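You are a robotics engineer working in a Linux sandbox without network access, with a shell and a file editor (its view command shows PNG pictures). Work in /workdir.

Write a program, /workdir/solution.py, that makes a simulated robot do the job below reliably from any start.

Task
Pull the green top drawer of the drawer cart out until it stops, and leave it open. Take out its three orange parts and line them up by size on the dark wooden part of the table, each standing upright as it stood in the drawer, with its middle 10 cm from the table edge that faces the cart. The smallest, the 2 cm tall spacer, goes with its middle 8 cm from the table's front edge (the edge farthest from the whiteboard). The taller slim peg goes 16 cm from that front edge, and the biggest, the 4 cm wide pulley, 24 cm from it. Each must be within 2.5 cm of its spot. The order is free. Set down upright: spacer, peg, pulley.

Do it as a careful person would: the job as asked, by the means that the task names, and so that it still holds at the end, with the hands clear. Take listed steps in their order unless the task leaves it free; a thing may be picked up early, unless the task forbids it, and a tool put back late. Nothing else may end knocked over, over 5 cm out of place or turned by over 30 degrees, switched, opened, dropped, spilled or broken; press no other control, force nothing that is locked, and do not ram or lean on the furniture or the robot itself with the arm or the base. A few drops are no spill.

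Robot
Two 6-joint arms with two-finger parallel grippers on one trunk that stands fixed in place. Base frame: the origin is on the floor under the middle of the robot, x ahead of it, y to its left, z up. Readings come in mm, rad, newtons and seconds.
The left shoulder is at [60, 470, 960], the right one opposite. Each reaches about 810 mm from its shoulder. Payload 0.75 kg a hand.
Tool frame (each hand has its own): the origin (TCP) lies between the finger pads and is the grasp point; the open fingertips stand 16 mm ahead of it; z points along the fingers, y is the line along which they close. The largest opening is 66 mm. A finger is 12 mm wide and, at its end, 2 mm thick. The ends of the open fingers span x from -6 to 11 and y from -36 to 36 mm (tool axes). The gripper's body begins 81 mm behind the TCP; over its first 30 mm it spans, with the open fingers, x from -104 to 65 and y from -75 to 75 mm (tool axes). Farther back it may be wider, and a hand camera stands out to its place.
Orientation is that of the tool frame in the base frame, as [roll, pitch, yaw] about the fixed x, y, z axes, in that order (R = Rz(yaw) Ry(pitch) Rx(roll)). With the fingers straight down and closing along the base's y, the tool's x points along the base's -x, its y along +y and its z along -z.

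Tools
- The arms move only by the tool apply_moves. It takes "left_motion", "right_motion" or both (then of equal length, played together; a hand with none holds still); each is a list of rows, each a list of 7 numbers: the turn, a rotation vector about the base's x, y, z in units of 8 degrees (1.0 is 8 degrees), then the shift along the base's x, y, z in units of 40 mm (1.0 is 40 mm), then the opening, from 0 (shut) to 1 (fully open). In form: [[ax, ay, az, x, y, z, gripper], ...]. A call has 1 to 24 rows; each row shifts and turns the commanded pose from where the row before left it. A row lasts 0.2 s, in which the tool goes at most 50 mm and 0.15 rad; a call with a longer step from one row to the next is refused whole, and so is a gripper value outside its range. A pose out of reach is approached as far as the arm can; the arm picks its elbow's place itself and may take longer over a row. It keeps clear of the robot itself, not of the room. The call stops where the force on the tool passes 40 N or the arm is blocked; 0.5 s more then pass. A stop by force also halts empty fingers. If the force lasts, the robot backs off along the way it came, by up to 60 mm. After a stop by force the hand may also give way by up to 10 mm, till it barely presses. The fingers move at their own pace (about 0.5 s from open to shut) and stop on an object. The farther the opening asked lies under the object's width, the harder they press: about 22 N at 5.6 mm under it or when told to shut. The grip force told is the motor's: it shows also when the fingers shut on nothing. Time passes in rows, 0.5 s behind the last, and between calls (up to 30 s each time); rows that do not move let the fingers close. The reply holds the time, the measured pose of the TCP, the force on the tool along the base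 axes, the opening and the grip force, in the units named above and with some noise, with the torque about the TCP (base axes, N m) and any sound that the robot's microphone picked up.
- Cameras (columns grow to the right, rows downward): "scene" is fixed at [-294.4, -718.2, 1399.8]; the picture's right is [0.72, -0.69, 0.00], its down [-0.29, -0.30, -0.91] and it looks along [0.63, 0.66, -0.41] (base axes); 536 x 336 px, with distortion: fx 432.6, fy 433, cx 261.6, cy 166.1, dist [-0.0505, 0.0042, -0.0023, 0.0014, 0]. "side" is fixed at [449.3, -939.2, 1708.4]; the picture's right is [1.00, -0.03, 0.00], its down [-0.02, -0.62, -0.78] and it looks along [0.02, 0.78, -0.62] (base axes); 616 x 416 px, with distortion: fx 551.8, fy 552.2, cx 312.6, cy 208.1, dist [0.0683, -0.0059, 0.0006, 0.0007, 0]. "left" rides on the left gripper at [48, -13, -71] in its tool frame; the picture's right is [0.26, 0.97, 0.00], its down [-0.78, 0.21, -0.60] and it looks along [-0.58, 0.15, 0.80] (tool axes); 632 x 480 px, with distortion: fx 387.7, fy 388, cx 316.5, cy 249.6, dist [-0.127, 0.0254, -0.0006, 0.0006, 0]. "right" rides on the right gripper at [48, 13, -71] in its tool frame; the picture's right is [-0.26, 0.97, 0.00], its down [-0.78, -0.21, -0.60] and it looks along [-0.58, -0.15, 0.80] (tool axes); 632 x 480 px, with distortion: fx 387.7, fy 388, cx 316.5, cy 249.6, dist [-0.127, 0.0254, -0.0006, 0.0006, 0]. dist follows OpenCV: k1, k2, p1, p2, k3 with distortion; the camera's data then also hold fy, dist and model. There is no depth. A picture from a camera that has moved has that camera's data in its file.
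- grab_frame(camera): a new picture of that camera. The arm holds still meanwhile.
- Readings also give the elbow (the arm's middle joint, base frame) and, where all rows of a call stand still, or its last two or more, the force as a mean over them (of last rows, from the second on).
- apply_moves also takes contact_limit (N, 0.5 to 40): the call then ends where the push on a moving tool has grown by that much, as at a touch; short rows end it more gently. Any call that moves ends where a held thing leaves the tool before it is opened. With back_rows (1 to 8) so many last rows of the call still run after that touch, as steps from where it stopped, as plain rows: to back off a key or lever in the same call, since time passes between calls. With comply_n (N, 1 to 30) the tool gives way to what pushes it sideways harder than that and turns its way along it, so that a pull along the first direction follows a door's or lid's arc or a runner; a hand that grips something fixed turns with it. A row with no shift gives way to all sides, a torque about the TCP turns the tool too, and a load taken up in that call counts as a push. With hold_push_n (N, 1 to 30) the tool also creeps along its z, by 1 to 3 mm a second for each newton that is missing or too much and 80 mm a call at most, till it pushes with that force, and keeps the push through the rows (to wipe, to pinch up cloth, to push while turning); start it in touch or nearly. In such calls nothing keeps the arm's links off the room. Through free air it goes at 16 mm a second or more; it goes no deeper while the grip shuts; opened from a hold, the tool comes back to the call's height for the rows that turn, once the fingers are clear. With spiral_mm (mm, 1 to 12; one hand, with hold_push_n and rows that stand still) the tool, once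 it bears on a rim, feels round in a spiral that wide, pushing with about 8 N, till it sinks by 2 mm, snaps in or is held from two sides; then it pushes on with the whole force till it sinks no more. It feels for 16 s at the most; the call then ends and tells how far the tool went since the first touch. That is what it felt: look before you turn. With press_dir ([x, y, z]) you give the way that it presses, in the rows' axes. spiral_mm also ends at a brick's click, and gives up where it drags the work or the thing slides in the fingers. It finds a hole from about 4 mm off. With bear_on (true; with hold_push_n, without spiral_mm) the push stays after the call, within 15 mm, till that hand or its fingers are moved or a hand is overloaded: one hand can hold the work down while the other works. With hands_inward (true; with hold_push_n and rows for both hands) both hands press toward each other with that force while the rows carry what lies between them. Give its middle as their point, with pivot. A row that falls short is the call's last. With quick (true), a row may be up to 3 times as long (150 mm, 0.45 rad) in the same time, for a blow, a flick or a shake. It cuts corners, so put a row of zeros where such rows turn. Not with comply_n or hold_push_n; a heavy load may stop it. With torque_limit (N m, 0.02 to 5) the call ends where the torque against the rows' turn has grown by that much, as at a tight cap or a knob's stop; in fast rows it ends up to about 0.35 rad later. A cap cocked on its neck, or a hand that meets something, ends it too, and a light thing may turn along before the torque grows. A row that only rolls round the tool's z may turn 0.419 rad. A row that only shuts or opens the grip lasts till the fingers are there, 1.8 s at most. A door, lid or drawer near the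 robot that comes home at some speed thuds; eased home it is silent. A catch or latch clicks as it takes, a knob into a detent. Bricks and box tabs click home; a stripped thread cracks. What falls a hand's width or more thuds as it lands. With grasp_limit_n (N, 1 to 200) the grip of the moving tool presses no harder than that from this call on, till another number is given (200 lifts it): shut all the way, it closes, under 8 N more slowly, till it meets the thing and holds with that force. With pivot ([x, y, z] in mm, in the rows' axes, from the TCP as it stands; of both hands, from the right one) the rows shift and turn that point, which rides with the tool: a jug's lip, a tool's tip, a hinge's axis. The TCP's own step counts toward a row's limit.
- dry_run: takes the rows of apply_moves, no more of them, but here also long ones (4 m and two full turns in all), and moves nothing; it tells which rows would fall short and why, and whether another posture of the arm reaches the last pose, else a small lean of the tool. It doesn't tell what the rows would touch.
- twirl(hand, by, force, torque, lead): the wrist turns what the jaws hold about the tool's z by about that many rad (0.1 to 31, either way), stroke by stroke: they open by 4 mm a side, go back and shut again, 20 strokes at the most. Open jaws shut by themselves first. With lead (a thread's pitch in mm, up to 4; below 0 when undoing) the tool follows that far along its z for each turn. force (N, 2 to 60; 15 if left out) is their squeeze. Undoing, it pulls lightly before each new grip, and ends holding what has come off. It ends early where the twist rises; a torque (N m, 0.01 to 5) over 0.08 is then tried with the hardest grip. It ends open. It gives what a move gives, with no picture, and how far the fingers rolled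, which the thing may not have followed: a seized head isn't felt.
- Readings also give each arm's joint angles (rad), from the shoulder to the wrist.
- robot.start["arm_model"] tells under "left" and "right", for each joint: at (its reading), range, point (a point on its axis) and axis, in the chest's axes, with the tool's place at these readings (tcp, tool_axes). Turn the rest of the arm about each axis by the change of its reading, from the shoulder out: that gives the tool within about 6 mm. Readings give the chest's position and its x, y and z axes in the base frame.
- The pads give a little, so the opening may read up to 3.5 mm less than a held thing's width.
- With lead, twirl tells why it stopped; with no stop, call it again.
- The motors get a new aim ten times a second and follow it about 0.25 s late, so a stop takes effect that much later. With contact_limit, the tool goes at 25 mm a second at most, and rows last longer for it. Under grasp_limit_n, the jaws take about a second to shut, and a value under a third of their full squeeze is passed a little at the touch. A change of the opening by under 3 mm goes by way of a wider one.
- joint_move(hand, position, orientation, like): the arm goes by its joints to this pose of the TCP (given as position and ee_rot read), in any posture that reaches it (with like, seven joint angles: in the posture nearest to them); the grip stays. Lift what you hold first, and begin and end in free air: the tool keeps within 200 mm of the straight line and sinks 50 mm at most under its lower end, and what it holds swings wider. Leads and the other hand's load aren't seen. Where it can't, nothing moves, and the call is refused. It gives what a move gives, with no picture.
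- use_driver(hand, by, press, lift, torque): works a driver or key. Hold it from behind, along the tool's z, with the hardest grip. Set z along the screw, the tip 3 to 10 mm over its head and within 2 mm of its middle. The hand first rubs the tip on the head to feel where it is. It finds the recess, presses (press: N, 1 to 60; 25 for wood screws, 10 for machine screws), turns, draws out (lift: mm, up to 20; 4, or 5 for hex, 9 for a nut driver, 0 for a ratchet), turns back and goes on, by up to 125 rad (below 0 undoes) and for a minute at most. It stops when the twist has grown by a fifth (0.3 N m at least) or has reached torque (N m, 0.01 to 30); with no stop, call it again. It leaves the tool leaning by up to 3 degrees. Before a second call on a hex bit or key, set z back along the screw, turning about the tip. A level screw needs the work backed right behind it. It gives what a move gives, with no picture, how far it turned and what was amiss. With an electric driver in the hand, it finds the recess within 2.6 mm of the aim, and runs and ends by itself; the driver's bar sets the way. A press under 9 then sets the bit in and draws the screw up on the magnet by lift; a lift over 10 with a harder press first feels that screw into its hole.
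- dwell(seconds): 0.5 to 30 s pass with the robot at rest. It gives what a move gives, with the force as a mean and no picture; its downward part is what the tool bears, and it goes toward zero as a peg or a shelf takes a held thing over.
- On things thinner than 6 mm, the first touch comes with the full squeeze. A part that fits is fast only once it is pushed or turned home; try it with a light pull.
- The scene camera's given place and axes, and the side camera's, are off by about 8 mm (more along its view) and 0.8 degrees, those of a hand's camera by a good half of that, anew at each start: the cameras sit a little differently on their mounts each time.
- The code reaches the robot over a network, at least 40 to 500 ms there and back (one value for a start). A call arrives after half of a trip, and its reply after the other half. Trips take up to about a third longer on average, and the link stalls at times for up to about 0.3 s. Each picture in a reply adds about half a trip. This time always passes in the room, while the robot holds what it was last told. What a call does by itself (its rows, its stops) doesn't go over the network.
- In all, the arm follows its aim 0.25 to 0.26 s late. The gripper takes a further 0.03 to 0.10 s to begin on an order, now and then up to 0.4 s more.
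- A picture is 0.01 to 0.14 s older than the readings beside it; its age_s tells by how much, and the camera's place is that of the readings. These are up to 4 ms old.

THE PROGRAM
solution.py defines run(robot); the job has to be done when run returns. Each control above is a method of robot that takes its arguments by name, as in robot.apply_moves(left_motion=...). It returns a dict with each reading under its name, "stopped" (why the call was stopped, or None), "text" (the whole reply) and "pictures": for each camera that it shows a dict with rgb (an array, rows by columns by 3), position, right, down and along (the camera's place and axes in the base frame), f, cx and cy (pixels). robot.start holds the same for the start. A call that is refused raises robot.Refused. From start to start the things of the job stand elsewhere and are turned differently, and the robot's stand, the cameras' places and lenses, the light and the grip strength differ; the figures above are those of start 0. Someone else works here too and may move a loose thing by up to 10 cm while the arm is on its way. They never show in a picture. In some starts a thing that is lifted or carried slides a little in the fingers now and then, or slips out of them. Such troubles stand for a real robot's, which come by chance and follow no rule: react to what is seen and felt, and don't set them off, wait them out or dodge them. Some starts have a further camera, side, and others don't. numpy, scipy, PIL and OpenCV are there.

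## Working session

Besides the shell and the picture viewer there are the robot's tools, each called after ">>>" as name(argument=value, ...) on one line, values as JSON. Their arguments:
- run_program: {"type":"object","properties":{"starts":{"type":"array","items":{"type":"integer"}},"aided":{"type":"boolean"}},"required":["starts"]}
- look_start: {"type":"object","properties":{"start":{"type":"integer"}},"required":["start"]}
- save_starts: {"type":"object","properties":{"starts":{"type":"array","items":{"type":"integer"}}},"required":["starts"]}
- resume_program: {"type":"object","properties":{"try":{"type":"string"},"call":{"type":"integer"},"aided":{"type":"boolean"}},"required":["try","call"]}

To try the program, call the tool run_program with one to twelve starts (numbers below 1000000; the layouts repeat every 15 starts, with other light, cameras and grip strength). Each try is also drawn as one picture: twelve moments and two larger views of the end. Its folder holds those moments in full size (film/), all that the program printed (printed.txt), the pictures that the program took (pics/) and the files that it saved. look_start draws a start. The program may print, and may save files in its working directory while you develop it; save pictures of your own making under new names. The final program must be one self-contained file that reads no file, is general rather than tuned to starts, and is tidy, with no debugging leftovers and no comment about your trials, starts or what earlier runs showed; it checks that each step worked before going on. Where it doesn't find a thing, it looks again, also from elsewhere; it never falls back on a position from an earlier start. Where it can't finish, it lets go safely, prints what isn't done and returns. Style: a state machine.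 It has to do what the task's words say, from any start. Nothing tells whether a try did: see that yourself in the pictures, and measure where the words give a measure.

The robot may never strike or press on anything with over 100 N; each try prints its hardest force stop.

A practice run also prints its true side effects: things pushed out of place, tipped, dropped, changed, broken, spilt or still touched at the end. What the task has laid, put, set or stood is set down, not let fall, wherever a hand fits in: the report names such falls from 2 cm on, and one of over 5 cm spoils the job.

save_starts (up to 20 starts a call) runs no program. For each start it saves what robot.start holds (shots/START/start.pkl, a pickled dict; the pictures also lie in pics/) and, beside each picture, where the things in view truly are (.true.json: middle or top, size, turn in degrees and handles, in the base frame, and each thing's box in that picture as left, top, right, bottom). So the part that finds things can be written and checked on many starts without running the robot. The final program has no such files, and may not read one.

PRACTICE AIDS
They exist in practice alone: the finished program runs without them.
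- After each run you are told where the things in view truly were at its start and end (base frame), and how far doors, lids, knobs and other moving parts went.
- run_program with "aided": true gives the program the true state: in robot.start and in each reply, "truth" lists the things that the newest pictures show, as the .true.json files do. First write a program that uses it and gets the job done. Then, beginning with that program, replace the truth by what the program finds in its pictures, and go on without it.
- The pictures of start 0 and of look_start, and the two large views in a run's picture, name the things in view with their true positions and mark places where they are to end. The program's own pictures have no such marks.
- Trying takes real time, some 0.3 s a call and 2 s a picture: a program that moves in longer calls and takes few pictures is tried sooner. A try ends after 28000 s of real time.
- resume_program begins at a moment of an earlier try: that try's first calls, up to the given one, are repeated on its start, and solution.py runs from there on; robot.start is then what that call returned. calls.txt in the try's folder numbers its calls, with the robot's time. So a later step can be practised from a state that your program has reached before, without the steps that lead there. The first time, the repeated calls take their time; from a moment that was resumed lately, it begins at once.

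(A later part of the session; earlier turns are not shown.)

```bash
cd /workdir && for s in 4 13; do echo "== $s"; sed -n '/DROPPED/,$p' runs/017_start$s/spy.txt | grep -E "TRUE|^# grasp|^[A-Z_]+:|passed its|settle" | grep -E "peg|passed" | awk '!/settle/ || $NF>0.88' | cut -c1-150 | sed 's/^# //; s/  */ /g' | head -22; done; python3 an.py 017 | cut -c1-300
```

```text
== 4
CARRY: the peg has left the fingers
TRUE peg [522.0, -291.0, 809.0] 0 shot 26
settle peg [ 517.4 -284.7 809.7] [0.0, 0.0, 1.0] 1.24
settle peg [ 520.6 -294.4 800.8] [0.37, -0.93, 0.0] 0.94
settle peg [ 520.2 -294. 798. ] [-0.35, 0.94, 0.0] 0.93
grasp peg c5.1 h-75 l30 o42 [ 517.6 -285.4 813.7]
settle peg [ 517.4 -284.7 809.9] [0.0, 0.0, 1.0] 1.2
TRUE peg [421.0, 57.0, 803.0] 0 shot 33
TRUE peg [435.0, 81.0, 762.0] 0 shot 34
settle peg [427. 88.2 760.7] [0.0, 0.0, 1.0] 1.11
settle peg [425.2 86.7 762. ] [0.0, 0.0, 1.0] 1.15
settle peg [425.2 86.7 762. ] [0.0, 0.0, 1.0] 1.15
settle peg [425.6 86.7 761.4] [0.0, 0.0, 1.0] 1.16
== 13
CARRY: the peg has left the fingers
TRUE peg [443.0, -35.0, 751.0] 90 shot 26
settle peg [454.4 -37. 747.1] [0.42, -0.91, 0.0] 1.28
settle peg [453.6 -36.4 748.3] [-0.42, 0.91, 0.0] 1.29
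grasp peg c54.7 h-65 l-0 o42 [454.7 -38.6 756.4]
settle peg [454. -36.3 748.4] [-0.42, 0.91, 0.0] 1.14
TRUE peg [320.0, -64.0, 768.0] 175 shot 33
settle peg [330.6 -63.2 764.8] [0.01, 0.09, 1.0] 0.93
settle peg [330.5 -63.7 765.2] [0.0, 0.05, 1.0] 1.01
TRUE peg [326.0, -18.0, 762.0] 180 shot 34
settle peg [337.2 -16.3 759.4] [0.0, 0.0, 1.0] 1.1
settle peg [336.8 -19.7 761.6] [0.0, 0.0, 1.0] 1.22
settle peg [336.8 -19.7 761.6] [0.0, 0.0, 1.0] 1.22
grasp peg c3.3 h105 l22 o42 [336.5 -18.5 764.5]
settle peg [336.8 -19.7 760.8] [0.0, 0.0, 1.0] 1.12
TRUE peg [420.0, 12.0, 807.0] 180 shot 39
TRUE peg [438.0, 31.0, 763.0] 178 shot 40
settle peg [449.2 28.5 758.9] [0.0, 0.0, 1.0] 1.11
settle peg [448.5 27.7 760.4] [0.0, 0.0, 1.0] 1.16
settle peg [448.5 27.7 760.4] [0.0, 0.0, 1.0] 1.16
settle peg [448.5 27.7 759. ] [0.0, 0.0, 1.0] 1.16
017_start4 | pul d(0,1) t-0/0 r0.0 z-2 !CARRY: the peg has left the finger z+43 | peg d(-2,3) t0/0 r0.0 z-2 MOVED spacer [-125.  165.] shot39 | spa d(-1,2) t-0/0 r0.0 z-0
017_start13 | pul d(0,1) t-0/0 r0.0 z-1 z+66 !CARRY: the peg has left the finger z+45 | peg d(-1,2) t2/175 r0.0 z-1 | peg d(-1,1) t-3/180 r0.0 z-3 | spa d(0,-1) t0/0 r0.0 z-0
017_start16 | pul d(-1,1) t-0/0 r0.0 z+1 | peg d(-2,4) t-0/0 r0.0 z-1 z+63 !CARRY: the spacer has left the fin z+42 | spa d(-1,1) t0/0 r0.0 z-1
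017_start18 | pul d(5,10) t-8/8 r0.0 z+1 | peg d(-2,5) t-0/1 r0.0 z-0 <184 343.3 grip<g<carry['heard: thud']> !CARRY: the spacer has left the fin z+46 | spa d(2,-1) t-0/6 r0.0 z+2
```

View /workdir/runs/017_start13/film.png

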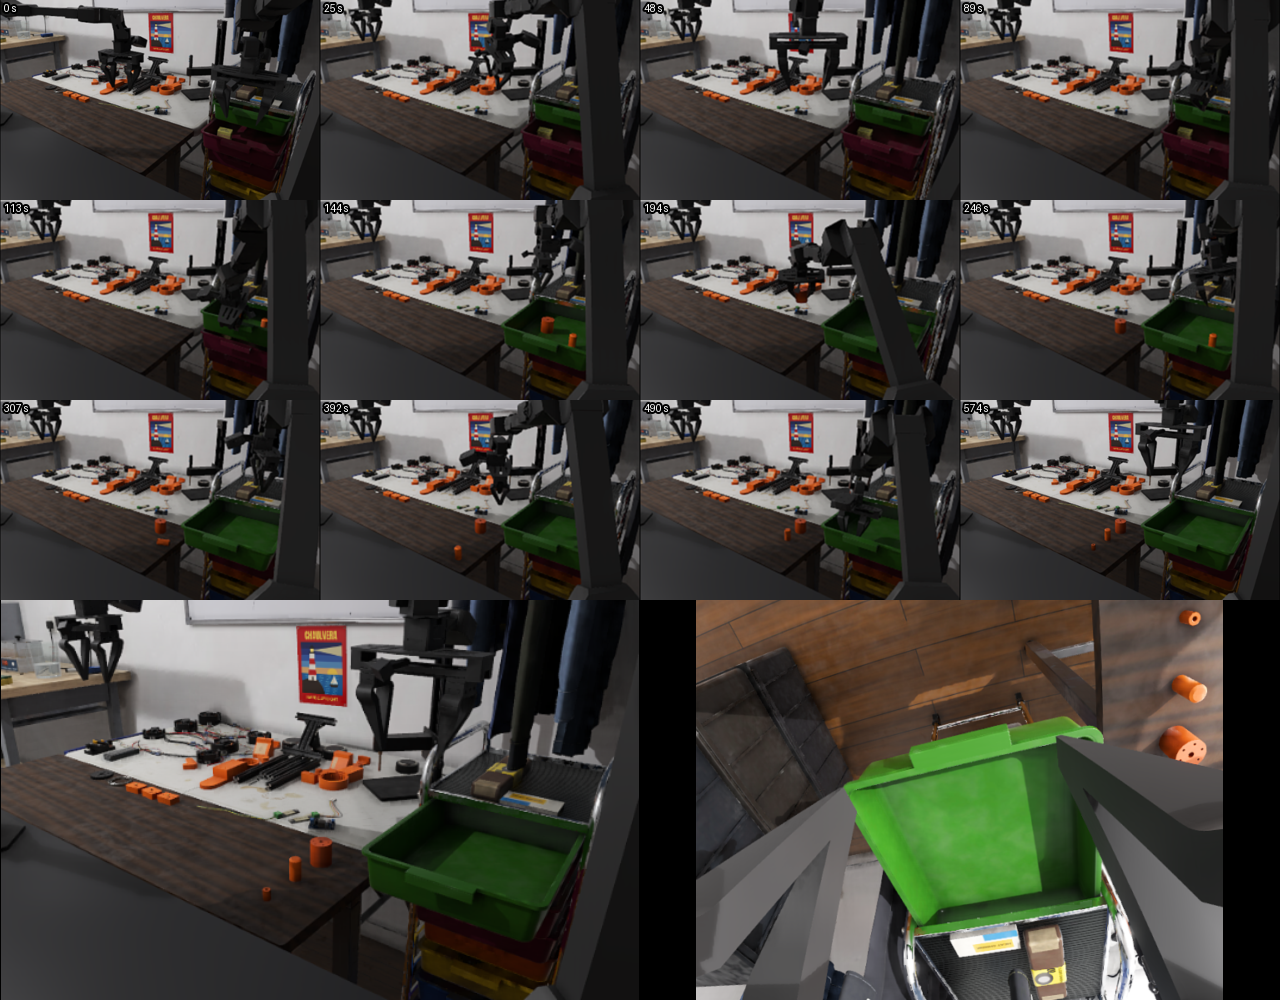

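```bash
cd /workdir && ls && cat build.sh && wc -l src/*.py && cat cr.py
```

```text
an.py
base.py
build.sh
cal0.py
core.py
cr.py
crop.py
d1
devcorner.py
devdrop.py
devjob.py
devlog.py
devpush.py
dv.py
ed.py
fake.py
final.py
final_v1.py
final_v2.py
fk1.py
layouts.py
mont.py
mv.py
pics
runs
sfm.py
shots
solution.py
src
start0
summ.py
t1.py
t10.py
t2.py
t3.py
t4.py
t5.py
t6.py
t7.py
t8.py
t9.py
td.py
tg.py
th.py
tm.py
tp.py
tr.py
ts.py
ts2.py
v
vis.py
vs.py
cd /workdir; cat src/a_head.py src/b_cam.py src/c_furn.py src/d_parts.py src/e_arm.py src/f_plan.py > core.py
[ -f src/g_job.py ] && cat core.py src/g_job.py > final.py
(cat final.py devlog.py; echo "DEVT=${1:-3}"; cat devjob.py) > solution.py
  139 src/a_head.py
  172 src/b_cam.py
  139 src/c_furn.py
  177 src/d_parts.py
  117 src/e_arm.py
  234 src/f_plan.py
  336 src/g_job.py
 1314 total
from dv import *
# crops round a part's believed place: cr.py name size run:i,j run:i,j
name,half=sys.argv[1],float(sys.argv[2]); ims=[];L=[]
for a in sys.argv[3:]:
    r,ix=a.split(':'); S=load(r)
    for i in map(int,ix.split(',')):
        s=S[i]; R=room(s); t=s.truth[TN[name]]; c=np.array(s.truth['green cart drawer']['centre'])
        P=R.drawer.to_base(np.array(t['centre'])-[c[0]-159,c[1],852]); uv=s.project(P); k=half*s.focal/np.linalg.norm(P-s.place)
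        M=np.array([[2*k/240,0,uv[0]-k],[0,2*k/240,uv[1]-k]]); ims.append(cv2.warpAffine(bgr(s,1,.8),M,(240,240),flags=cv2.INTER_CUBIC|cv2.WARP_INVERSE_MAP)); L.append(f"{r[9:]} {i} {who(s)[:9]} t{t.get('tilt')}")
mont(ims,'v/a.png',6,240,240,L)
```

```bash
cd /workdir && cat src/a_head.py src/d_parts.py
```

```text
"""Open the cart's green drawer and line its three orange parts up on the table.

The right arm does the work.  It first calibrates its joints and its hand camera from
overlapping pictures of the room; every place below is in that calibrated base frame.
Units: mm, N, s; angles in rad unless a name or comment says degrees.
"""
import enum
import functools
import itertools
from collections import Counter, namedtuple

import cv2
import numpy as np
from scipy.ndimage import map_coordinates
from scipy.optimize import minimize
from scipy.sparse import coo_matrix
from scipy.sparse.csgraph import connected_components
from scipy.spatial import ConvexHull
from scipy.spatial.transform import Rotation

UP = np.array([0.0, 0.0, 1.0])
FULL_OPENING = 66.0
WRIST_LENGTH = 200.0
CAMERA_SEAT = np.array([48.0, 13.0, -71.0])  # in the tool frame
ARM_JOINTS = [0, 1, 3, 4, 5, 6]  # the readings hold one more joint, which never turns


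class Trouble(Exception):
    """A step did not work; the state machine decides how to go on."""


# ---------------------------------------------------------------------------- geometry

def turn(rotvec):
    return cv2.Rodrigues(np.asarray(rotvec, float))[0]


def turn_between(start, end):
    return Rotation.from_matrix(end @ start.T).as_rotvec()


def unit(vectors):
    return vectors / np.linalg.norm(vectors, axis=-1, keepdims=True)


def heading_of(direction):
    return np.degrees(np.arctan2(direction[1], direction[0]))


def hand_axes(heading, lean, roll=0.0):
    """Tool axes with the fingers leaning from straight down toward a heading (degrees)."""
    axes = Rotation.from_euler("ZYZ", [heading, -lean, roll], degrees=True).as_matrix()
    return axes @ np.diag([-1.0, 1.0, -1.0])


def corners(xs, ys, zs):
    return np.array(list(itertools.product(xs, ys, zs)), float)


def lattice(low, high, spacing):
    """Points that fill a box."""
    counts = np.ceil(np.subtract(high, low) / spacing - 1e-6).astype(int) + 1
    return corners(*map(np.linspace, low, high, counts))


class Frame:
    """A level frame on a piece of furniture."""

    def __init__(self, origin, yaw):
        self.origin, self.yaw = np.array(origin, float), yaw
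        self.axes = turn(yaw * UP)

    def to_base(self, points):
        return self.origin + np.asarray(points, float) @ self.axes.T

    def to_local(self, points):
        return (points - self.origin) @ self.axes


class Chain:
    """Kinematics of one arm."""

    def __init__(self, start, side):
        model = start["arm_model"][side]
        chest, chest_axes = np.array(start["chest position"]), np.array(start["chest axes"])
        self.rest = np.array(model["at"])[ARM_JOINTS]
        self.limits = np.array(model["range"])[ARM_JOINTS]
        self.points = chest + np.array(model["point"])[ARM_JOINTS] @ chest_axes
        self.spindles = unit(np.array(model["axis"])[ARM_JOINTS] @ chest_axes)
        self.tcp = chest + np.array(model["tcp"]) @ chest_axes
        self.tool = Rotation.from_matrix((np.array(model["tool_axes"]) @ chest_axes).T).as_matrix()
        self.shoulder = self.points[1]

    def _unfold(self, joints):
        axes, shift, points, spindles = np.eye(3), np.zeros(3), [], []
        for point, spindle, angle in zip(self.points, self.spindles, joints - self.rest):
            points.append(axes @ point + shift)
            spindles.append(axes @ spindle)
            axes = axes @ turn(spindle * angle)
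            shift = points[-1] - axes @ point
        return axes @ self.tcp + shift, axes @ self.tool, np.array(points), np.array(spindles)

    def forward(self, joints):
        return self._unfold(joints)[:2]

    def inverse(self, place, axes, joints):
        """Joint angles for a tool pose, sought from the given ones; None if there are none."""
        for _ in range(40):
            tcp, tool, points, spindles = self._unfold(joints)
            miss = np.r_[place - tcp, 200 * turn_between(tool, axes)]
            if np.linalg.norm(miss) < 0.02:
                return joints
            slopes = np.c_[np.cross(spindles, tcp - points), 200 * spindles]
            step = slopes @ np.linalg.solve(slopes.T @ slopes + 9 * np.eye(6), miss)
            joints = joints + step * min(1.0, 0.4 / np.abs(step).max())
            joints = np.clip(joints, *self.limits.T)
        return None

    def posture(self, place, axes):
        """Joint angles for a tool pose with the elbow up and the wrist bent down, or None."""
        arm = [np.radians(self.bearing(place - WRIST_LENGTH * axes[:, 2])), 0.4, 1.4]
        wrist = self.forward(np.r_[arm, 0, 0, 0])[1].T @ axes
        rolls = np.arctan2(wrist[1, 2], wrist[0, 2]), np.arctan2(wrist[2, 1], -wrist[2, 0])
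        guess = np.r_[arm, rolls[0], np.arccos(wrist[2, 2]), rolls[1]]
        return self.inverse(place, axes, np.clip(guess, *self.limits.T))

    def bearing(self, place):
        """Heading of a place as seen from the shoulder (degrees)."""
        return heading_of(place - self.shoulder)


def finger_corners(side, opening):
    """Corners of one finger in the tool frame."""
    points = np.r_[corners((-3.5, 9), (0, 3), (16,)), corners((-26, 31), (2, 25), (-48,)),
                   corners((-18, 22), (2, 25), (-76,))]
    points[:, 1] = side * (points[:, 1] + opening / 2)
    return points


# ---------------------------------------------------------------------------- parts

# Each part is a cylinder with a bevel round its top; its spot is in the table's frame.
Part = namedtuple("Part", "name radius height bevel spot")
PARTS = (Part("pulley", 21.0, 45.0, 0.0, (240.0, 100.0)),
         Part("peg", 11.0, 45.0, 3.0, (160.0, 100.0)),
         Part("spacer", 6.75, 20.0, 0.0, (80.0, 100.0)))


class Stance(namedtuple("Stance", "centre axis")):
    """Where a part's middle is and which way its top points."""

    @property
    def standing(self):
        return abs(self.axis[2]) > 0.7

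    def to_tool(self, tcp, tool):
        return Stance((self.centre - tcp) @ tool, self.axis @ tool)

    def from_tool(self, tcp, tool):
        return Stance(tcp + self.centre @ tool.T, self.axis @ tool.T)

    def at_rest(self, part, level):
        """The stance into which the part settles when it is let go on a level."""
        if self.standing:
            foot = self.centre - part.height / 2 * np.sign(self.axis[2]) * self.axis
            return Stance(np.r_[foot[:2], level + part.height / 2], UP)
        return Stance(np.r_[self.centre[:2], level + part.radius], unit(self.axis * (1, 1, 0)))


def grip_width(part, axis):
    """How wide a part is between the fingers, given its axis in the tool frame."""
    return part.height if abs(axis[1]) > 0.7 else 2 * part.radius


def part_edges(part, stances, eye):
    """What an eye sees of a part in each stance: the closed outline, and the near edge of the near end."""
    centres, axes = (np.reshape(each, (-1, 1, 3)) for each in stances)
    along = ((eye - centres) * axes).sum(2, keepdims=True)
    toward = eye - centres - along * axes + 1e-6
    graze = np.arccos(np.minimum(part.radius / np.linalg.norm(toward, axis=2, keepdims=True), 1))
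    front, flank = unit(toward), np.cross(axes, unit(toward))

    def arc(end, far):
        angles = graze + (2 * np.pi * far - 2 * graze) * np.linspace(0, 1, 15)[:, None]
        spokes = np.cos(angles) * front + np.sin(angles) * flank
        edge = centres + end * part.height / 2 * axes + part.radius * spokes
        bevel_seen = ((eye - edge) * (spokes + axes)).sum(2, keepdims=True) > 0
        return edge - part.bevel * (end > 0) * np.where(bevel_seen == far, axes, spokes)

    top, foot = arc(1, along > part.height / 2), arc(-1, along < -part.height / 2)[:, ::-1]
    outline = np.concatenate([top, np.linspace(top[:, -1], foot[:, 0], 8, axis=1)[:, 1:-1],
                              foot, np.linspace(foot[:, -1], top[:, 0], 8, axis=1)[:, 1:]], axis=1)
    return outline, arc(np.sign(along), False)


def orangeness(rgb, on_ground):
    """How much more orange than the ground each pixel is; pale glare next to orange counts too."""
    red, green, blue = channels(rgb)
    redness = (red - green) / (red + 12)
    usual = np.clip(np.percentile(redness[on_ground], 40) + 0.1, 0, 0.3)
    orange = ramp(redness, usual, 0.14) * (green > 0.9 * blue)
    glare = ramp(red, 1.1 * np.percentile(red[on_ground], 90), 20) * ramp((red - blue) / (red + 12), 0.14, 0.08)
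    return np.maximum(orange, glare * (red >= green) * cv2.dilate(orange, np.ones((21, 21))))


class Ground:
    """A level rectangle on which parts rest, with walls up to the level of its frame."""

    def __init__(self, frame, low, high, level):
        self.frame, self.low, self.high = frame, np.array(low), np.array(high)
        self.floor = frame.to_base(lattice((*low, level), (*high, level), 3))

    def covers(self, points):
        flat = self.frame.to_local(points)[..., :2]
        return ((flat > self.low) & (flat < self.high)).all(-1)

    def window(self, shot):
        """Mask of the shot's pixels that look on this ground."""
        rows, columns = shot.rgb.shape[:2]
        grid = np.stack(np.meshgrid(np.arange(1.5, columns, 4), np.arange(1.5, rows, 4)), -1)
        inside = self.covers(shot.on_level(grid, min(self.frame.origin[2], shot.place[2] - 1)))
        return cv2.resize(inside.reshape(grid.shape[:2]).astype(np.float32), (columns, rows))


class PartMatch(EdgeMatch):
    """Finds parts over a ground by laying their edges on one or more shots."""

    def __init__(self, shots, ground):
        super().__init__(shots)
        self.ground = ground
        self.free = [free * ground.window(shot) for shot, free in zip(shots, self.free)]
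        self.orange = [orangeness(shot.rgb, free >= free.max() / 2) for shot, free in zip(shots, self.free)]

    def _across(self, index, curves, centres):
        """For the pieces of curves in one shot: weight, sharpness, and the fall in orange to the outside."""
        shot, image, orange = self.shots[index], self.images[index], self.orange[index]
        pixels = shot.project(curves)
        middles, pieces = (pixels[:, 1:] + pixels[:, :-1]) / 2, np.diff(pixels, axis=1) + 1e-6
        outward = unit(pieces)[..., ::-1] * (1, -1)
        outward *= self.blur * np.sign((outward * (middles - shot.project(centres)[:, None])).sum(2, keepdims=True))
        inner, outer = (cv2.remap(image, (middles + side).astype(np.float32), None, cv2.INTER_LINEAR)
                        for side in (-outward, outward))
        step, lengths = np.linalg.norm(inner - outer, axis=2), np.linalg.norm(pieces, axis=2)
        return (sample(self.free[index], middles) * lengths / lengths.sum(1, keepdims=True), step / (step + 2),
                sample(orange, middles - 1.5 * outward) - sample(orange, middles + 1.5 * outward))

    def rate(self, part, stances):
        """For each stance: about 1 where the edges are sharp, with orange inside and none outside."""
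        total, seen = 0.0, 0.0
        for index, shot in enumerate(self.shots):
            outline, near_edge = part_edges(part, stances, shot.place)
            weights, sharpness, fall = self._across(index, outline, stances.centre)
            total, seen = total + (weights * (sharpness + fall / 2)).sum(1), seen + weights.sum(1)
            weights, sharpness, _ = self._across(index, near_edge, stances.centre)
            total = total + 0.25 * (weights * sharpness).sum(1)
        return total / np.maximum(seen + 0.05, 0.5 * len(self.shots))

    def settle(self, part, stance, shifts, turns):
        """The best stance near the given one, moved along the shifts and about the turns, and its rating."""
        moves = np.array([[*shift, 0, 0, 0] for shift in shifts] + [[0, 0, 0, *about] for about in turns])
        moves = np.array(list(itertools.product((0, -1, 1), repeat=len(moves)))) @ moves
        for blur, stride in ((4.0, 2.0), (2.0, 1.0), (2.0, 0.4)):
            self.focus(blur)
            for _ in range(8):
                swings = np.cross(moves[:, 3:], stance.axis) * 2 * stride / part.height
                trials = Stance(stance.centre + stride * moves[:, :3], unit(stance.axis + swings))
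                ratings = self.rate(part, trials)
                stance = Stance(*(each[ratings.argmax()] for each in trials))
                if ratings.argmax() == 0:
                    break
        return stance, ratings.max()

    def seek(self, part):
        """The best stance, standing or lying, anywhere on the ground, and its rating."""
        lying = [turn(angle * UP)[0] for angle in np.radians(np.arange(0, 180, 15))]
        smears = [cv2.blur(orange * free, (15, 15)) for orange, free in zip(self.orange, self.free)]
        results = [(None, 0.0)]
        for axes, height in (([UP], part.height / 2), (lying, part.radius)):
            centres = self.ground.floor + height * UP
            orange = sum(sample(smear, shot.project(centres)) for shot, smear in zip(self.shots, smears))
            centres = centres[orange > max(0.4 * orange.max(), 0.2)]
            if len(centres):
                ratings = np.array([self.rate(part, Stance(centres, axis)) for axis in axes])
                which, where = np.unravel_index(ratings.argmax(), ratings.shape)
                for axis, turns in [(UP, [])] if len(axes) == 1 else [(axes[which], [UP]), (-axes[which], [UP])]:
                    stance, rating = self.settle(part, Stance(centres[where], axis), np.eye(3), turns)
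                    afloat = stance.centre[2] - centres[where, 2]
                    results.append((stance._replace(centre=stance.centre - afloat / 2 * UP),
                                    rating - 0.03 * max(abs(afloat) - 4, 0)))
        return max(results, key=lambda result: result[1])

    def in_hand(self, part, held):
        """A held part's stance in the tool frame: the one it had, unless another fits clearly better."""
        pose = self.shots[0].tool
        self.free = [np.pad(np.ones_like(self.free[0][4:-4, 4:-4]), 4)]
        slides = lattice((-20, -1.2, -20), (20, 1.2, 20), (2, 0.1, 2))
        turned = Rotation.from_rotvec(slides * (0, 1, 0)).apply(held.axis)
        trials = Stance(held.centre + slides * (1, 0, 1), turned).from_tool(*pose)
        self.focus(5.0)
        ratings = self.rate(part, trials) - np.linalg.norm(slides / (200, 8, 200), axis=1)
        (level, plain), (tilted, better) = (
            self.settle(part, Stance(*(each[best] for each in trials)), pose[1].T[::2], turns)
            for best, turns in (((ratings - 9 * np.abs(slides[:, 1])).argmax(), []),
                                (ratings.argmax(), pose[1].T[1:2])))
        return (tilted if better > plain + 0.08 else level).to_tool(*pose)

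    def blank(self, part, stance):
        """Leave a known part's pixels out of all further ratings."""
        for shot, free in zip(self.shots, self.free):
            pixels = shot.project(part_edges(part, stance, shot.place)[0]).round().astype(np.int32)
            pixels = pixels[None, pixels.min(2) > -1000]
            if pixels.size:
                cv2.fillPoly(free, pixels, 0)
                cv2.polylines(free, pixels, True, 0, 11)
```

```bash
cd /workdir && cat src/e_arm.py src/f_plan.py
```

```text
# ---------------------------------------------------------------------------- motion

class Arm:
    """Moves one hand along straight lines, making up for joint offsets and joint friction."""
    FRICTION_LAG = np.radians([0.05, 0.9, 0.35, 0.12, 0.18, 0.1])  # by which a joint trails its aim

    def __init__(self, robot, side):
        self.robot, self.side = robot, side
        self.chain = Chain(robot.start, side)
        self.calibration = Calibration(self.chain)
        self.lag = np.zeros(6)
        self.asked_opening = FULL_OPENING
        self._read(robot.start)

    def _read(self, reply):
        place = np.array(reply[self.side + "_position"], float)
        axes = Rotation.from_euler("xyz", reply[self.side + "_ee_rot"]).as_matrix()
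        rough = np.array(reply[self.side + "_joint angles"], float)[ARM_JOINTS]
        fine = self.chain.inverse(place, axes, rough)
        self.joints = rough if fine is None else fine
        self.opening = reply[self.side + "_opening"]
        self.force = np.array(reply[self.side + "_wrist_force"], float)
        self.stopped = reply["stopped"]

    def pose(self):
        return self.chain.forward(self.joints + self.calibration.joint_offsets)

    def _play(self, steps, **options):
        """Send steps (turn, shift) as rows; tells whether they all ran."""
        grip = float(np.clip(self.asked_opening / FULL_OPENING, 0, 1))
        rows = [[*map(float, np.degrees(step[:3]) / 8), *map(float, step[3:] / 40), grip] for step in steps]
        for batch in np.array_split(np.arange(len(rows)), -(-len(rows) // 24)):
            motion = {self.side + "_motion": [rows[index] for index in batch]}
            self._read(self.robot.apply_moves(**motion, **options))
            if self.stopped:
                self.lag[:] = 0
                return False
        return True

    def follow(self, poses, speed=120.0, **options):
        """Go through the poses once, at a speed in mm/s; tells whether nothing stopped the arm."""
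        offsets = self.calibration.joint_offsets
        joints, lag, steps = self.joints + offsets, self.lag, []
        place, axes = self.pose()
        aim = self.chain.forward(self.joints + lag)
        for goal, goal_axes in poses:
            shift, swing = goal - place, turn_between(axes, goal_axes)
            count = int(max(np.linalg.norm(shift), 220 * np.linalg.norm(swing)) / (0.2 * speed)) + 1
            for share in np.arange(1, count + 1) / count:
                onward = self.chain.inverse(place + share * shift, turn(share * swing) @ axes, joints)
                if onward is None:
                    raise Trouble("the way leads out of the arm's reach")
                lag = np.clip(lag + 12 * (onward - joints), -self.FRICTION_LAG, self.FRICTION_LAG)
                joints, last, aim = onward, aim, self.chain.forward(onward - offsets + lag)
                step = np.r_[turn_between(last[1], aim[1]), aim[0] - last[0]]
                pieces = int(max(np.linalg.norm(step[:3]) / 0.14, np.linalg.norm(step[3:]) / 45)) + 1
                steps += [step / pieces] * pieces
            place, axes = goal, goal_axes
        self.lag = lag
        return self._play(steps, **options)

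    def go(self, place, axes=None, via=(), within=6.0, speed=120.0):
        """Go to a pose and correct until the readings are that near to it."""
        axes = self.pose()[1] if axes is None else axes
        for _ in range(7):
            if not self.follow([*via, (place, axes)], speed):
                raise Trouble(f"the arm was stopped: {self.stopped}")
            via = ()
            tcp, tool = self.pose()
            miss = max(np.linalg.norm(place - tcp), 80 * np.linalg.norm(turn_between(tool, axes)))
            if miss <= within:
                return
        if miss > within + 3:
            raise Trouble(f"the hand stays {miss:.0f} mm off its aim")

    def touch_down(self, place, axes):
        """Sink over a place until something bears the hand, then take the pressure off again."""
        aim, pressed = place + 4 * UP, 0.0
        while pressed < 6:
            if aim[2] < place[2] - 24:
                raise Trouble("nothing bears the hand where the ground should be")
            self.follow([(aim, axes)], 15)
            tcp, axes = self.pose()
            aim, pressed = tcp - 4 * UP, max(pressed + tcp[2] - aim[2] - 0.5, 0.0)
        self._play([np.r_[0, 0, 0, pressed * UP]])

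    def tug(self, direction):
        """Pull harder little by little, to about 30 N; tells whether what the hand holds comes along."""
        start, step = self.pose()[0], np.r_[0, 0, 0, 1.5 * direction]
        for count in range(1, 16):
            if not self._play([step]):
                return False
            if (self.pose()[0] - start) @ direction > 3:
                return True
            if -self.force @ direction > 27:
                break
        self._play([-step] * count)
        return False

    def grip(self, opening):
        self.asked_opening = opening
        self._play([np.zeros(6)] * 2)

    def rest(self):
        """Wait until the arm has stopped creeping."""
        for _ in range(5):
            before = self.joints
            self._read(self.robot.dwell(seconds=0.5))
            if np.abs(self.joints - before).max() < 0.006:
                break

    def look(self):
        self.rest()
        picture = self.robot.grab_frame(camera=self.side)["pictures"][self.side]
        return self.calibration.locate(Shot(picture, self.joints, self.opening))


# ---------------------------------------------------------------------------- planning

Hold = namedtuple("Hold", "cost place axes opening")  # the hand's pose at a part, and how far it opens
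NO_HOLD = Hold(np.inf, None, None, None)
HOVER = 50.0  # how far behind a hold the hand stops to look
RIGHTING_LEAN = -40  # degrees; a lying part that is taken so stands up when the hand swings over


def cheapest(holds):
    return min(holds, key=lambda hold: hold.cost, default=NO_HOLD)


@functools.lru_cache(maxsize=None)
def hand_points(opening):
    """Points of the fingers, their rail, both camera housings and the wrist, in the tool frame."""
    points = [lattice((-20, -77, -106), (20, 77, -76), 16), lattice((41, -1, -95), (69, 27, -67), 14),
              lattice((-113, -27, -148), (-55, 27, -99), 18), lattice((-32, -32, -235), (32, 32, -110), 32)]
    for side in (-1, 1):
        tip, root, mount = finger_corners(side, opening).reshape(3, 2, 2, 3)
        edges = np.r_[np.linspace(tip, root, 10), np.linspace(root, mount, 3)[1:]]
        points.append(np.linspace(edges[:, 0], edges[:, 1], 5).reshape(-1, 3))
    return np.concatenate(points)


class Room:
    """What the hand has to keep clear of once the drawer is open."""
    PLATFORM = [((-500, -900, 0), (210, 900, 835))]
    CART = [((-12, -142, -99), (1, 142, 0)), ((-27, -52, -99), (0, 52, 0)),  # front wall, handle
            ((-12, 129, -99), (300, 142, 0)), ((-12, -142, -99), (300, -129, 0)),  # side walls
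            ((-16, -146, -900), (300, 146, DRAWER_FLOOR - 6)), ((250, -183, -900), (700, 183, 24)),  # floor, body
            ((266, -175, 0), (700, 175, 50)), ((320, -900, 0), (700, 175, 900))]  # load, all beyond
    TABLE = [((0, 0, -900), (1000, 1200, -6)), ((345, 0, 0), (1000, 1200, 40))]  # top, clutter

    def __init__(self, drawer, table):
        self.drawer, self.table, self.stances = drawer, table, {}
        self.travel_height = drawer.origin[2] + 50

    def drawer_ground(self):
        return Ground(self.drawer, (0, -DRAWER_HALF_WIDTH), (OPEN_LENGTH, DRAWER_HALF_WIDTH), DRAWER_FLOOR)

    def table_ground(self):
        return Ground(self.table, (0, 0), (345, 420), 0)

    def ground_at(self, place):
        return self.drawer_ground() if self.drawer_ground().covers(place) else self.table_ground()

    def forget(self, ground):
        self.stances = {part: stance for part, stance in self.stances.items() if not ground.covers(stance.centre)}

    def gaps(self, points, ignored=None):
        """How near the points come to each obstacle."""
        points, gaps = points.reshape(-1, 3), []
        x, y, z = self.drawer.to_local(points).T
        inset = WALL_INSET * np.clip(z / DRAWER_FLOOR, 0, 1)
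        as_if_plumb = np.c_[x - inset, y + np.sign(y) * inset, z]
        for local, boxes in ((points, self.PLATFORM), (as_if_plumb, self.CART),
                             (self.table.to_local(points), self.TABLE)):
            for low, high in boxes:
                outside = local - np.clip(local, low, high)
                gaps.append(np.sqrt(np.einsum("ij,ij->i", outside, outside).min()))
        return np.r_[gaps, self.part_gaps(points, ignored)]

    def part_gaps(self, points, ignored=None):
        gaps = [np.inf]
        for part, (centre, axis) in self.stances.items():
            if part is not ignored:
                along = (points - centre) @ axis
                across = np.linalg.norm(points - centre - along[:, None] * axis, axis=1)
                gaps.append(np.hypot(np.maximum(np.abs(along) - part.height / 2, 0),
                                     np.maximum(across - part.radius, 0)).min())
        return np.array(gaps)

    def near_fallen(self, place):
        """Whether a part at this place would keep the hand from a fallen one."""
        return any(not stance.standing and np.linalg.norm(stance.centre - place) < 85
                   for stance in self.stances.values())

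    def approach(self, place, axes):
        """The way to a hold: a place above the drawer's rim, and the place below that to look from."""
        hover = place - HOVER * axes[:, 2]
        return np.r_[hover[:2], max(hover[2], self.travel_height)], hover

    def miss(self, part):
        """How far a part stands from its spot; infinite if it lies or has not been found."""
        stance = self.stances.get(part)
        if stance is None or not stance.standing:
            return np.inf
        return np.linalg.norm(self.table.to_local(stance.centre)[:2] - part.spot)


class Planner:
    """Chooses how to take a part, how to set it down and which way to go between."""
    SPARE_SPOTS = [(50, 55), (120, 50), (190, 50), (45, 150), (115, 150)]
    LEANS = (RIGHTING_LEAN, -30, -15, 0, 12, 22, 30, 37, 43, 49)
    # Where the part's middle sits in the tool frame, and how much wider the fingers open; each with its cost.
    SEATS = [((2.5, 0, 3), 0), ((-0.5, 0, 10), 5), ((5.5, 0, 10), 5), ((2.5, 0, 20), 20)]
    FINGER_PLAYS = [(20, 0), (12, 1), (7, 10)]
    DETOUR_COST = 40

    def __init__(self, chain, room):
        self.chain, self.room = chain, room
        self.favoured = None  # tool axes that a release should keep near to

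    def _strain(self, joints):
        """Cost of a posture: it grows as elbow or wrist straighten, and is infinite near a limit."""
        if joints is None or np.abs(joints - self.chain.limits.T).min() < 0.05:
            return np.inf
        elbow, forearm_roll, bend, roll = joints[2:]
        if elbow < 0.4 or bend < 0.25:
            return np.inf
        return (0.66 / elbow) ** 4 + (0.5 / bend) ** 2 + (bend / 1.6) ** 8 + 0.2 * forearm_roll ** 2 + (roll / 2.5) ** 4

    def _best(self, holds):
        """The cheapest of the holds, once nearness to obstacles and strain are added to their cost."""
        best = NO_HOLD
        for cost, place, axes, opening in sorted(holds, key=lambda hold: hold.cost):
            if cost >= best.cost:
                break
            top, hover = self.room.approach(place, axes)
            way = np.r_[np.linspace(place, hover, 4), [top]]
            gaps = self.room.gaps(way[:, None] + hand_points(opening) @ axes.T)
            cost += ((9 / gaps) ** 2).sum() if gaps.min() > 1.5 else np.inf
            for each in (place, top):
                cost += self._strain(self.chain.posture(each, axes)) / 2 if cost < best.cost else np.inf
            best = cheapest([best, Hold(cost, place, axes, opening)])
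        return best

    def _grasps(self, part, stance, headings, lean):
        """Holds on a part from the given directions, with the fingertips above what it rests on."""
        rise = part.height / 2 if stance.standing else part.radius
        floor = stance.centre[2] - rise
        seats = self.SEATS if rise > 20 else self.SEATS[:-1]
        for heading in headings:
            axes = hand_axes(heading, lean)
            width = grip_width(part, stance.axis @ axes)
            eye = stance.centre + axes @ (CAMERA_SEAT - (0, 0, HOVER))
            hidden = self.room.gaps(np.linspace(eye, stance.centre, 30), part).min() < 2
            for (seat, shallow), (play, tight) in itertools.product(seats, self.FINGER_PLAYS):
                place = stance.centre - axes @ seat
                place[2] = max(place[2], floor + 3 - (finger_corners(1, 0) @ axes[2]).min())
                yield Hold(shallow + tight + 4 * hidden + (lean / 40) ** 2, place, axes, width + play)

    def _releases(self, part, held, spot, up, rise, cost=0.0):
        """Holds that set a held part on the table, with a direction of the tool frame pointing up."""
        ahead = unit(np.cross((0, 1, 0), up))
        centre = self.room.table.to_base((*spot, rise))
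        taken = self.room.part_gaps(centre[None]).min() < np.hypot(part.radius, part.height / 2)
        if taken or self.room.near_fallen(centre):
            return
        for heading in np.radians(np.arange(0, 360, 12)):
            axes = turn(heading * UP) @ [ahead, np.cross(up, ahead), up]
            place = centre - axes @ held.centre
            if np.linalg.norm(place - WRIST_LENGTH * axes[:, 2] - self.chain.shoulder) < 600:
                swing = 0.0 if self.favoured is None else np.linalg.norm(turn_between(self.favoured, axes))
                yield Hold(cost + 2 * swing, place, axes, grip_width(part, held.axis) + 16)

    def _stand(self, part, held, spot):
        """The best way to stand a held part on a spot; from a slight tilt it rights itself.

        Once a part without a bevel has fallen over, its two ends cannot be told apart.
        """
        holds = []
        for top, tilt in itertools.product((1,) if part.bevel else (1, -1), (0, -0.1, 0.1, -0.2, 0.2)):
            up = top * turn((0, tilt, 0)) @ held.axis
            if up[2] < 0.3:
                rise = part.height / 2 * np.cos(tilt) + part.radius * np.sin(abs(tilt))
                holds += self._releases(part, held, spot, up, rise, 30 * abs(tilt))
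        return self._best(holds)

    def _lay(self, part, held, spot):
        """The best way to lay a held part on a spot so that it can be stood up from there."""
        holds = []
        for hold in self._releases(part, held, spot, unit(held.axis * held.axis[2] - UP), part.radius):
            stance = held.from_tool(hold.place, hold.axes)
            righting = self._best(self._grasps(part, stance, [heading_of(stance.axis)], RIGHTING_LEAN))
            holds.append(hold._replace(cost=righting.cost))
        return self._best(holds)

    def _destinations(self, part):
        """Where a part may go, best first: to its spot, or to a spare one for a better grasp."""
        spare = self.SPARE_SPOTS
        return (self._stand, [part.spot]), (self._stand, spare), (self._lay, [part.spot, *spare])

    def release(self, part, held, favoured=None):
        """The hold in which to let go of a part, given its stance in the tool frame."""
        self.favoured = favoured
        for way, spots in self._destinations(part):
            hold = cheapest(way(part, held, spot) for spot in spots)
            if hold.cost < np.inf:
                return hold
        raise Trouble(f"there is no way to set the {part.name} down")

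    def grasp(self, part):
        """The hold in which to take a part; its cost includes that of setting the part down."""
        stance, self.favoured = self.room.stances[part], None
        groups = [np.arange(0, 360, 15)] if stance.standing else heading_of(stance.axis) + np.c_[0:360:90]
        grasps = [self._best(self._grasps(part, stance, headings, lean))
                  for headings in groups for lean in self.LEANS]
        best, destinations = NO_HOLD, self._destinations(part)
        if stance.standing:
            may_stay = self.room.table_ground().covers(stance.centre) and not self.room.near_fallen(stance.centre)
            destinations = destinations[:1 if may_stay else 2]
        del self.room.stances[part]
        for detours, (way, spots) in enumerate(destinations):
            for grasp, spot in itertools.product(sorted(grasps, key=lambda hold: hold.cost), spots):
                cost = grasp.cost + self.DETOUR_COST * detours
                if cost < best.cost:
                    held = stance.to_tool(grasp.place, grasp.axes)
                    best = cheapest([best, grasp._replace(cost=cost + way(part, held, spot).cost)])
        self.room.stances[part] = stance
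        return best

    def route(self, joints, place, axes, points):
        """Poses that lead from a posture to a pose in free air and keep the tool's points clear."""
        start, goal = self.chain.forward(joints)[0], self.chain.posture(place, axes)
        if goal is None:
            raise Trouble("a pose is out of the arm's reach")
        for straightness in (1.0, 0.5, 0.0):
            poses = []
            for share in np.linspace(0, 1, 11)[1:-1]:
                between = joints + share * (goal - joints)
                tcp, tool = self.chain.forward(between)
                tcp += straightness * (start + share * (place - start) - tcp)
                while self.room.gaps(tcp + points @ tool.T).min() < 14 and tcp[2] < 1200:
                    tcp[2] += 8
                between = self.chain.inverse(tcp, tool, between)
                if between is None or between[2] < 0.33 or between[4] < 0.12:
                    break
                poses.append((tcp, tool))
            else:
                return poses
        raise Trouble("there is no clear way for the hand")
```

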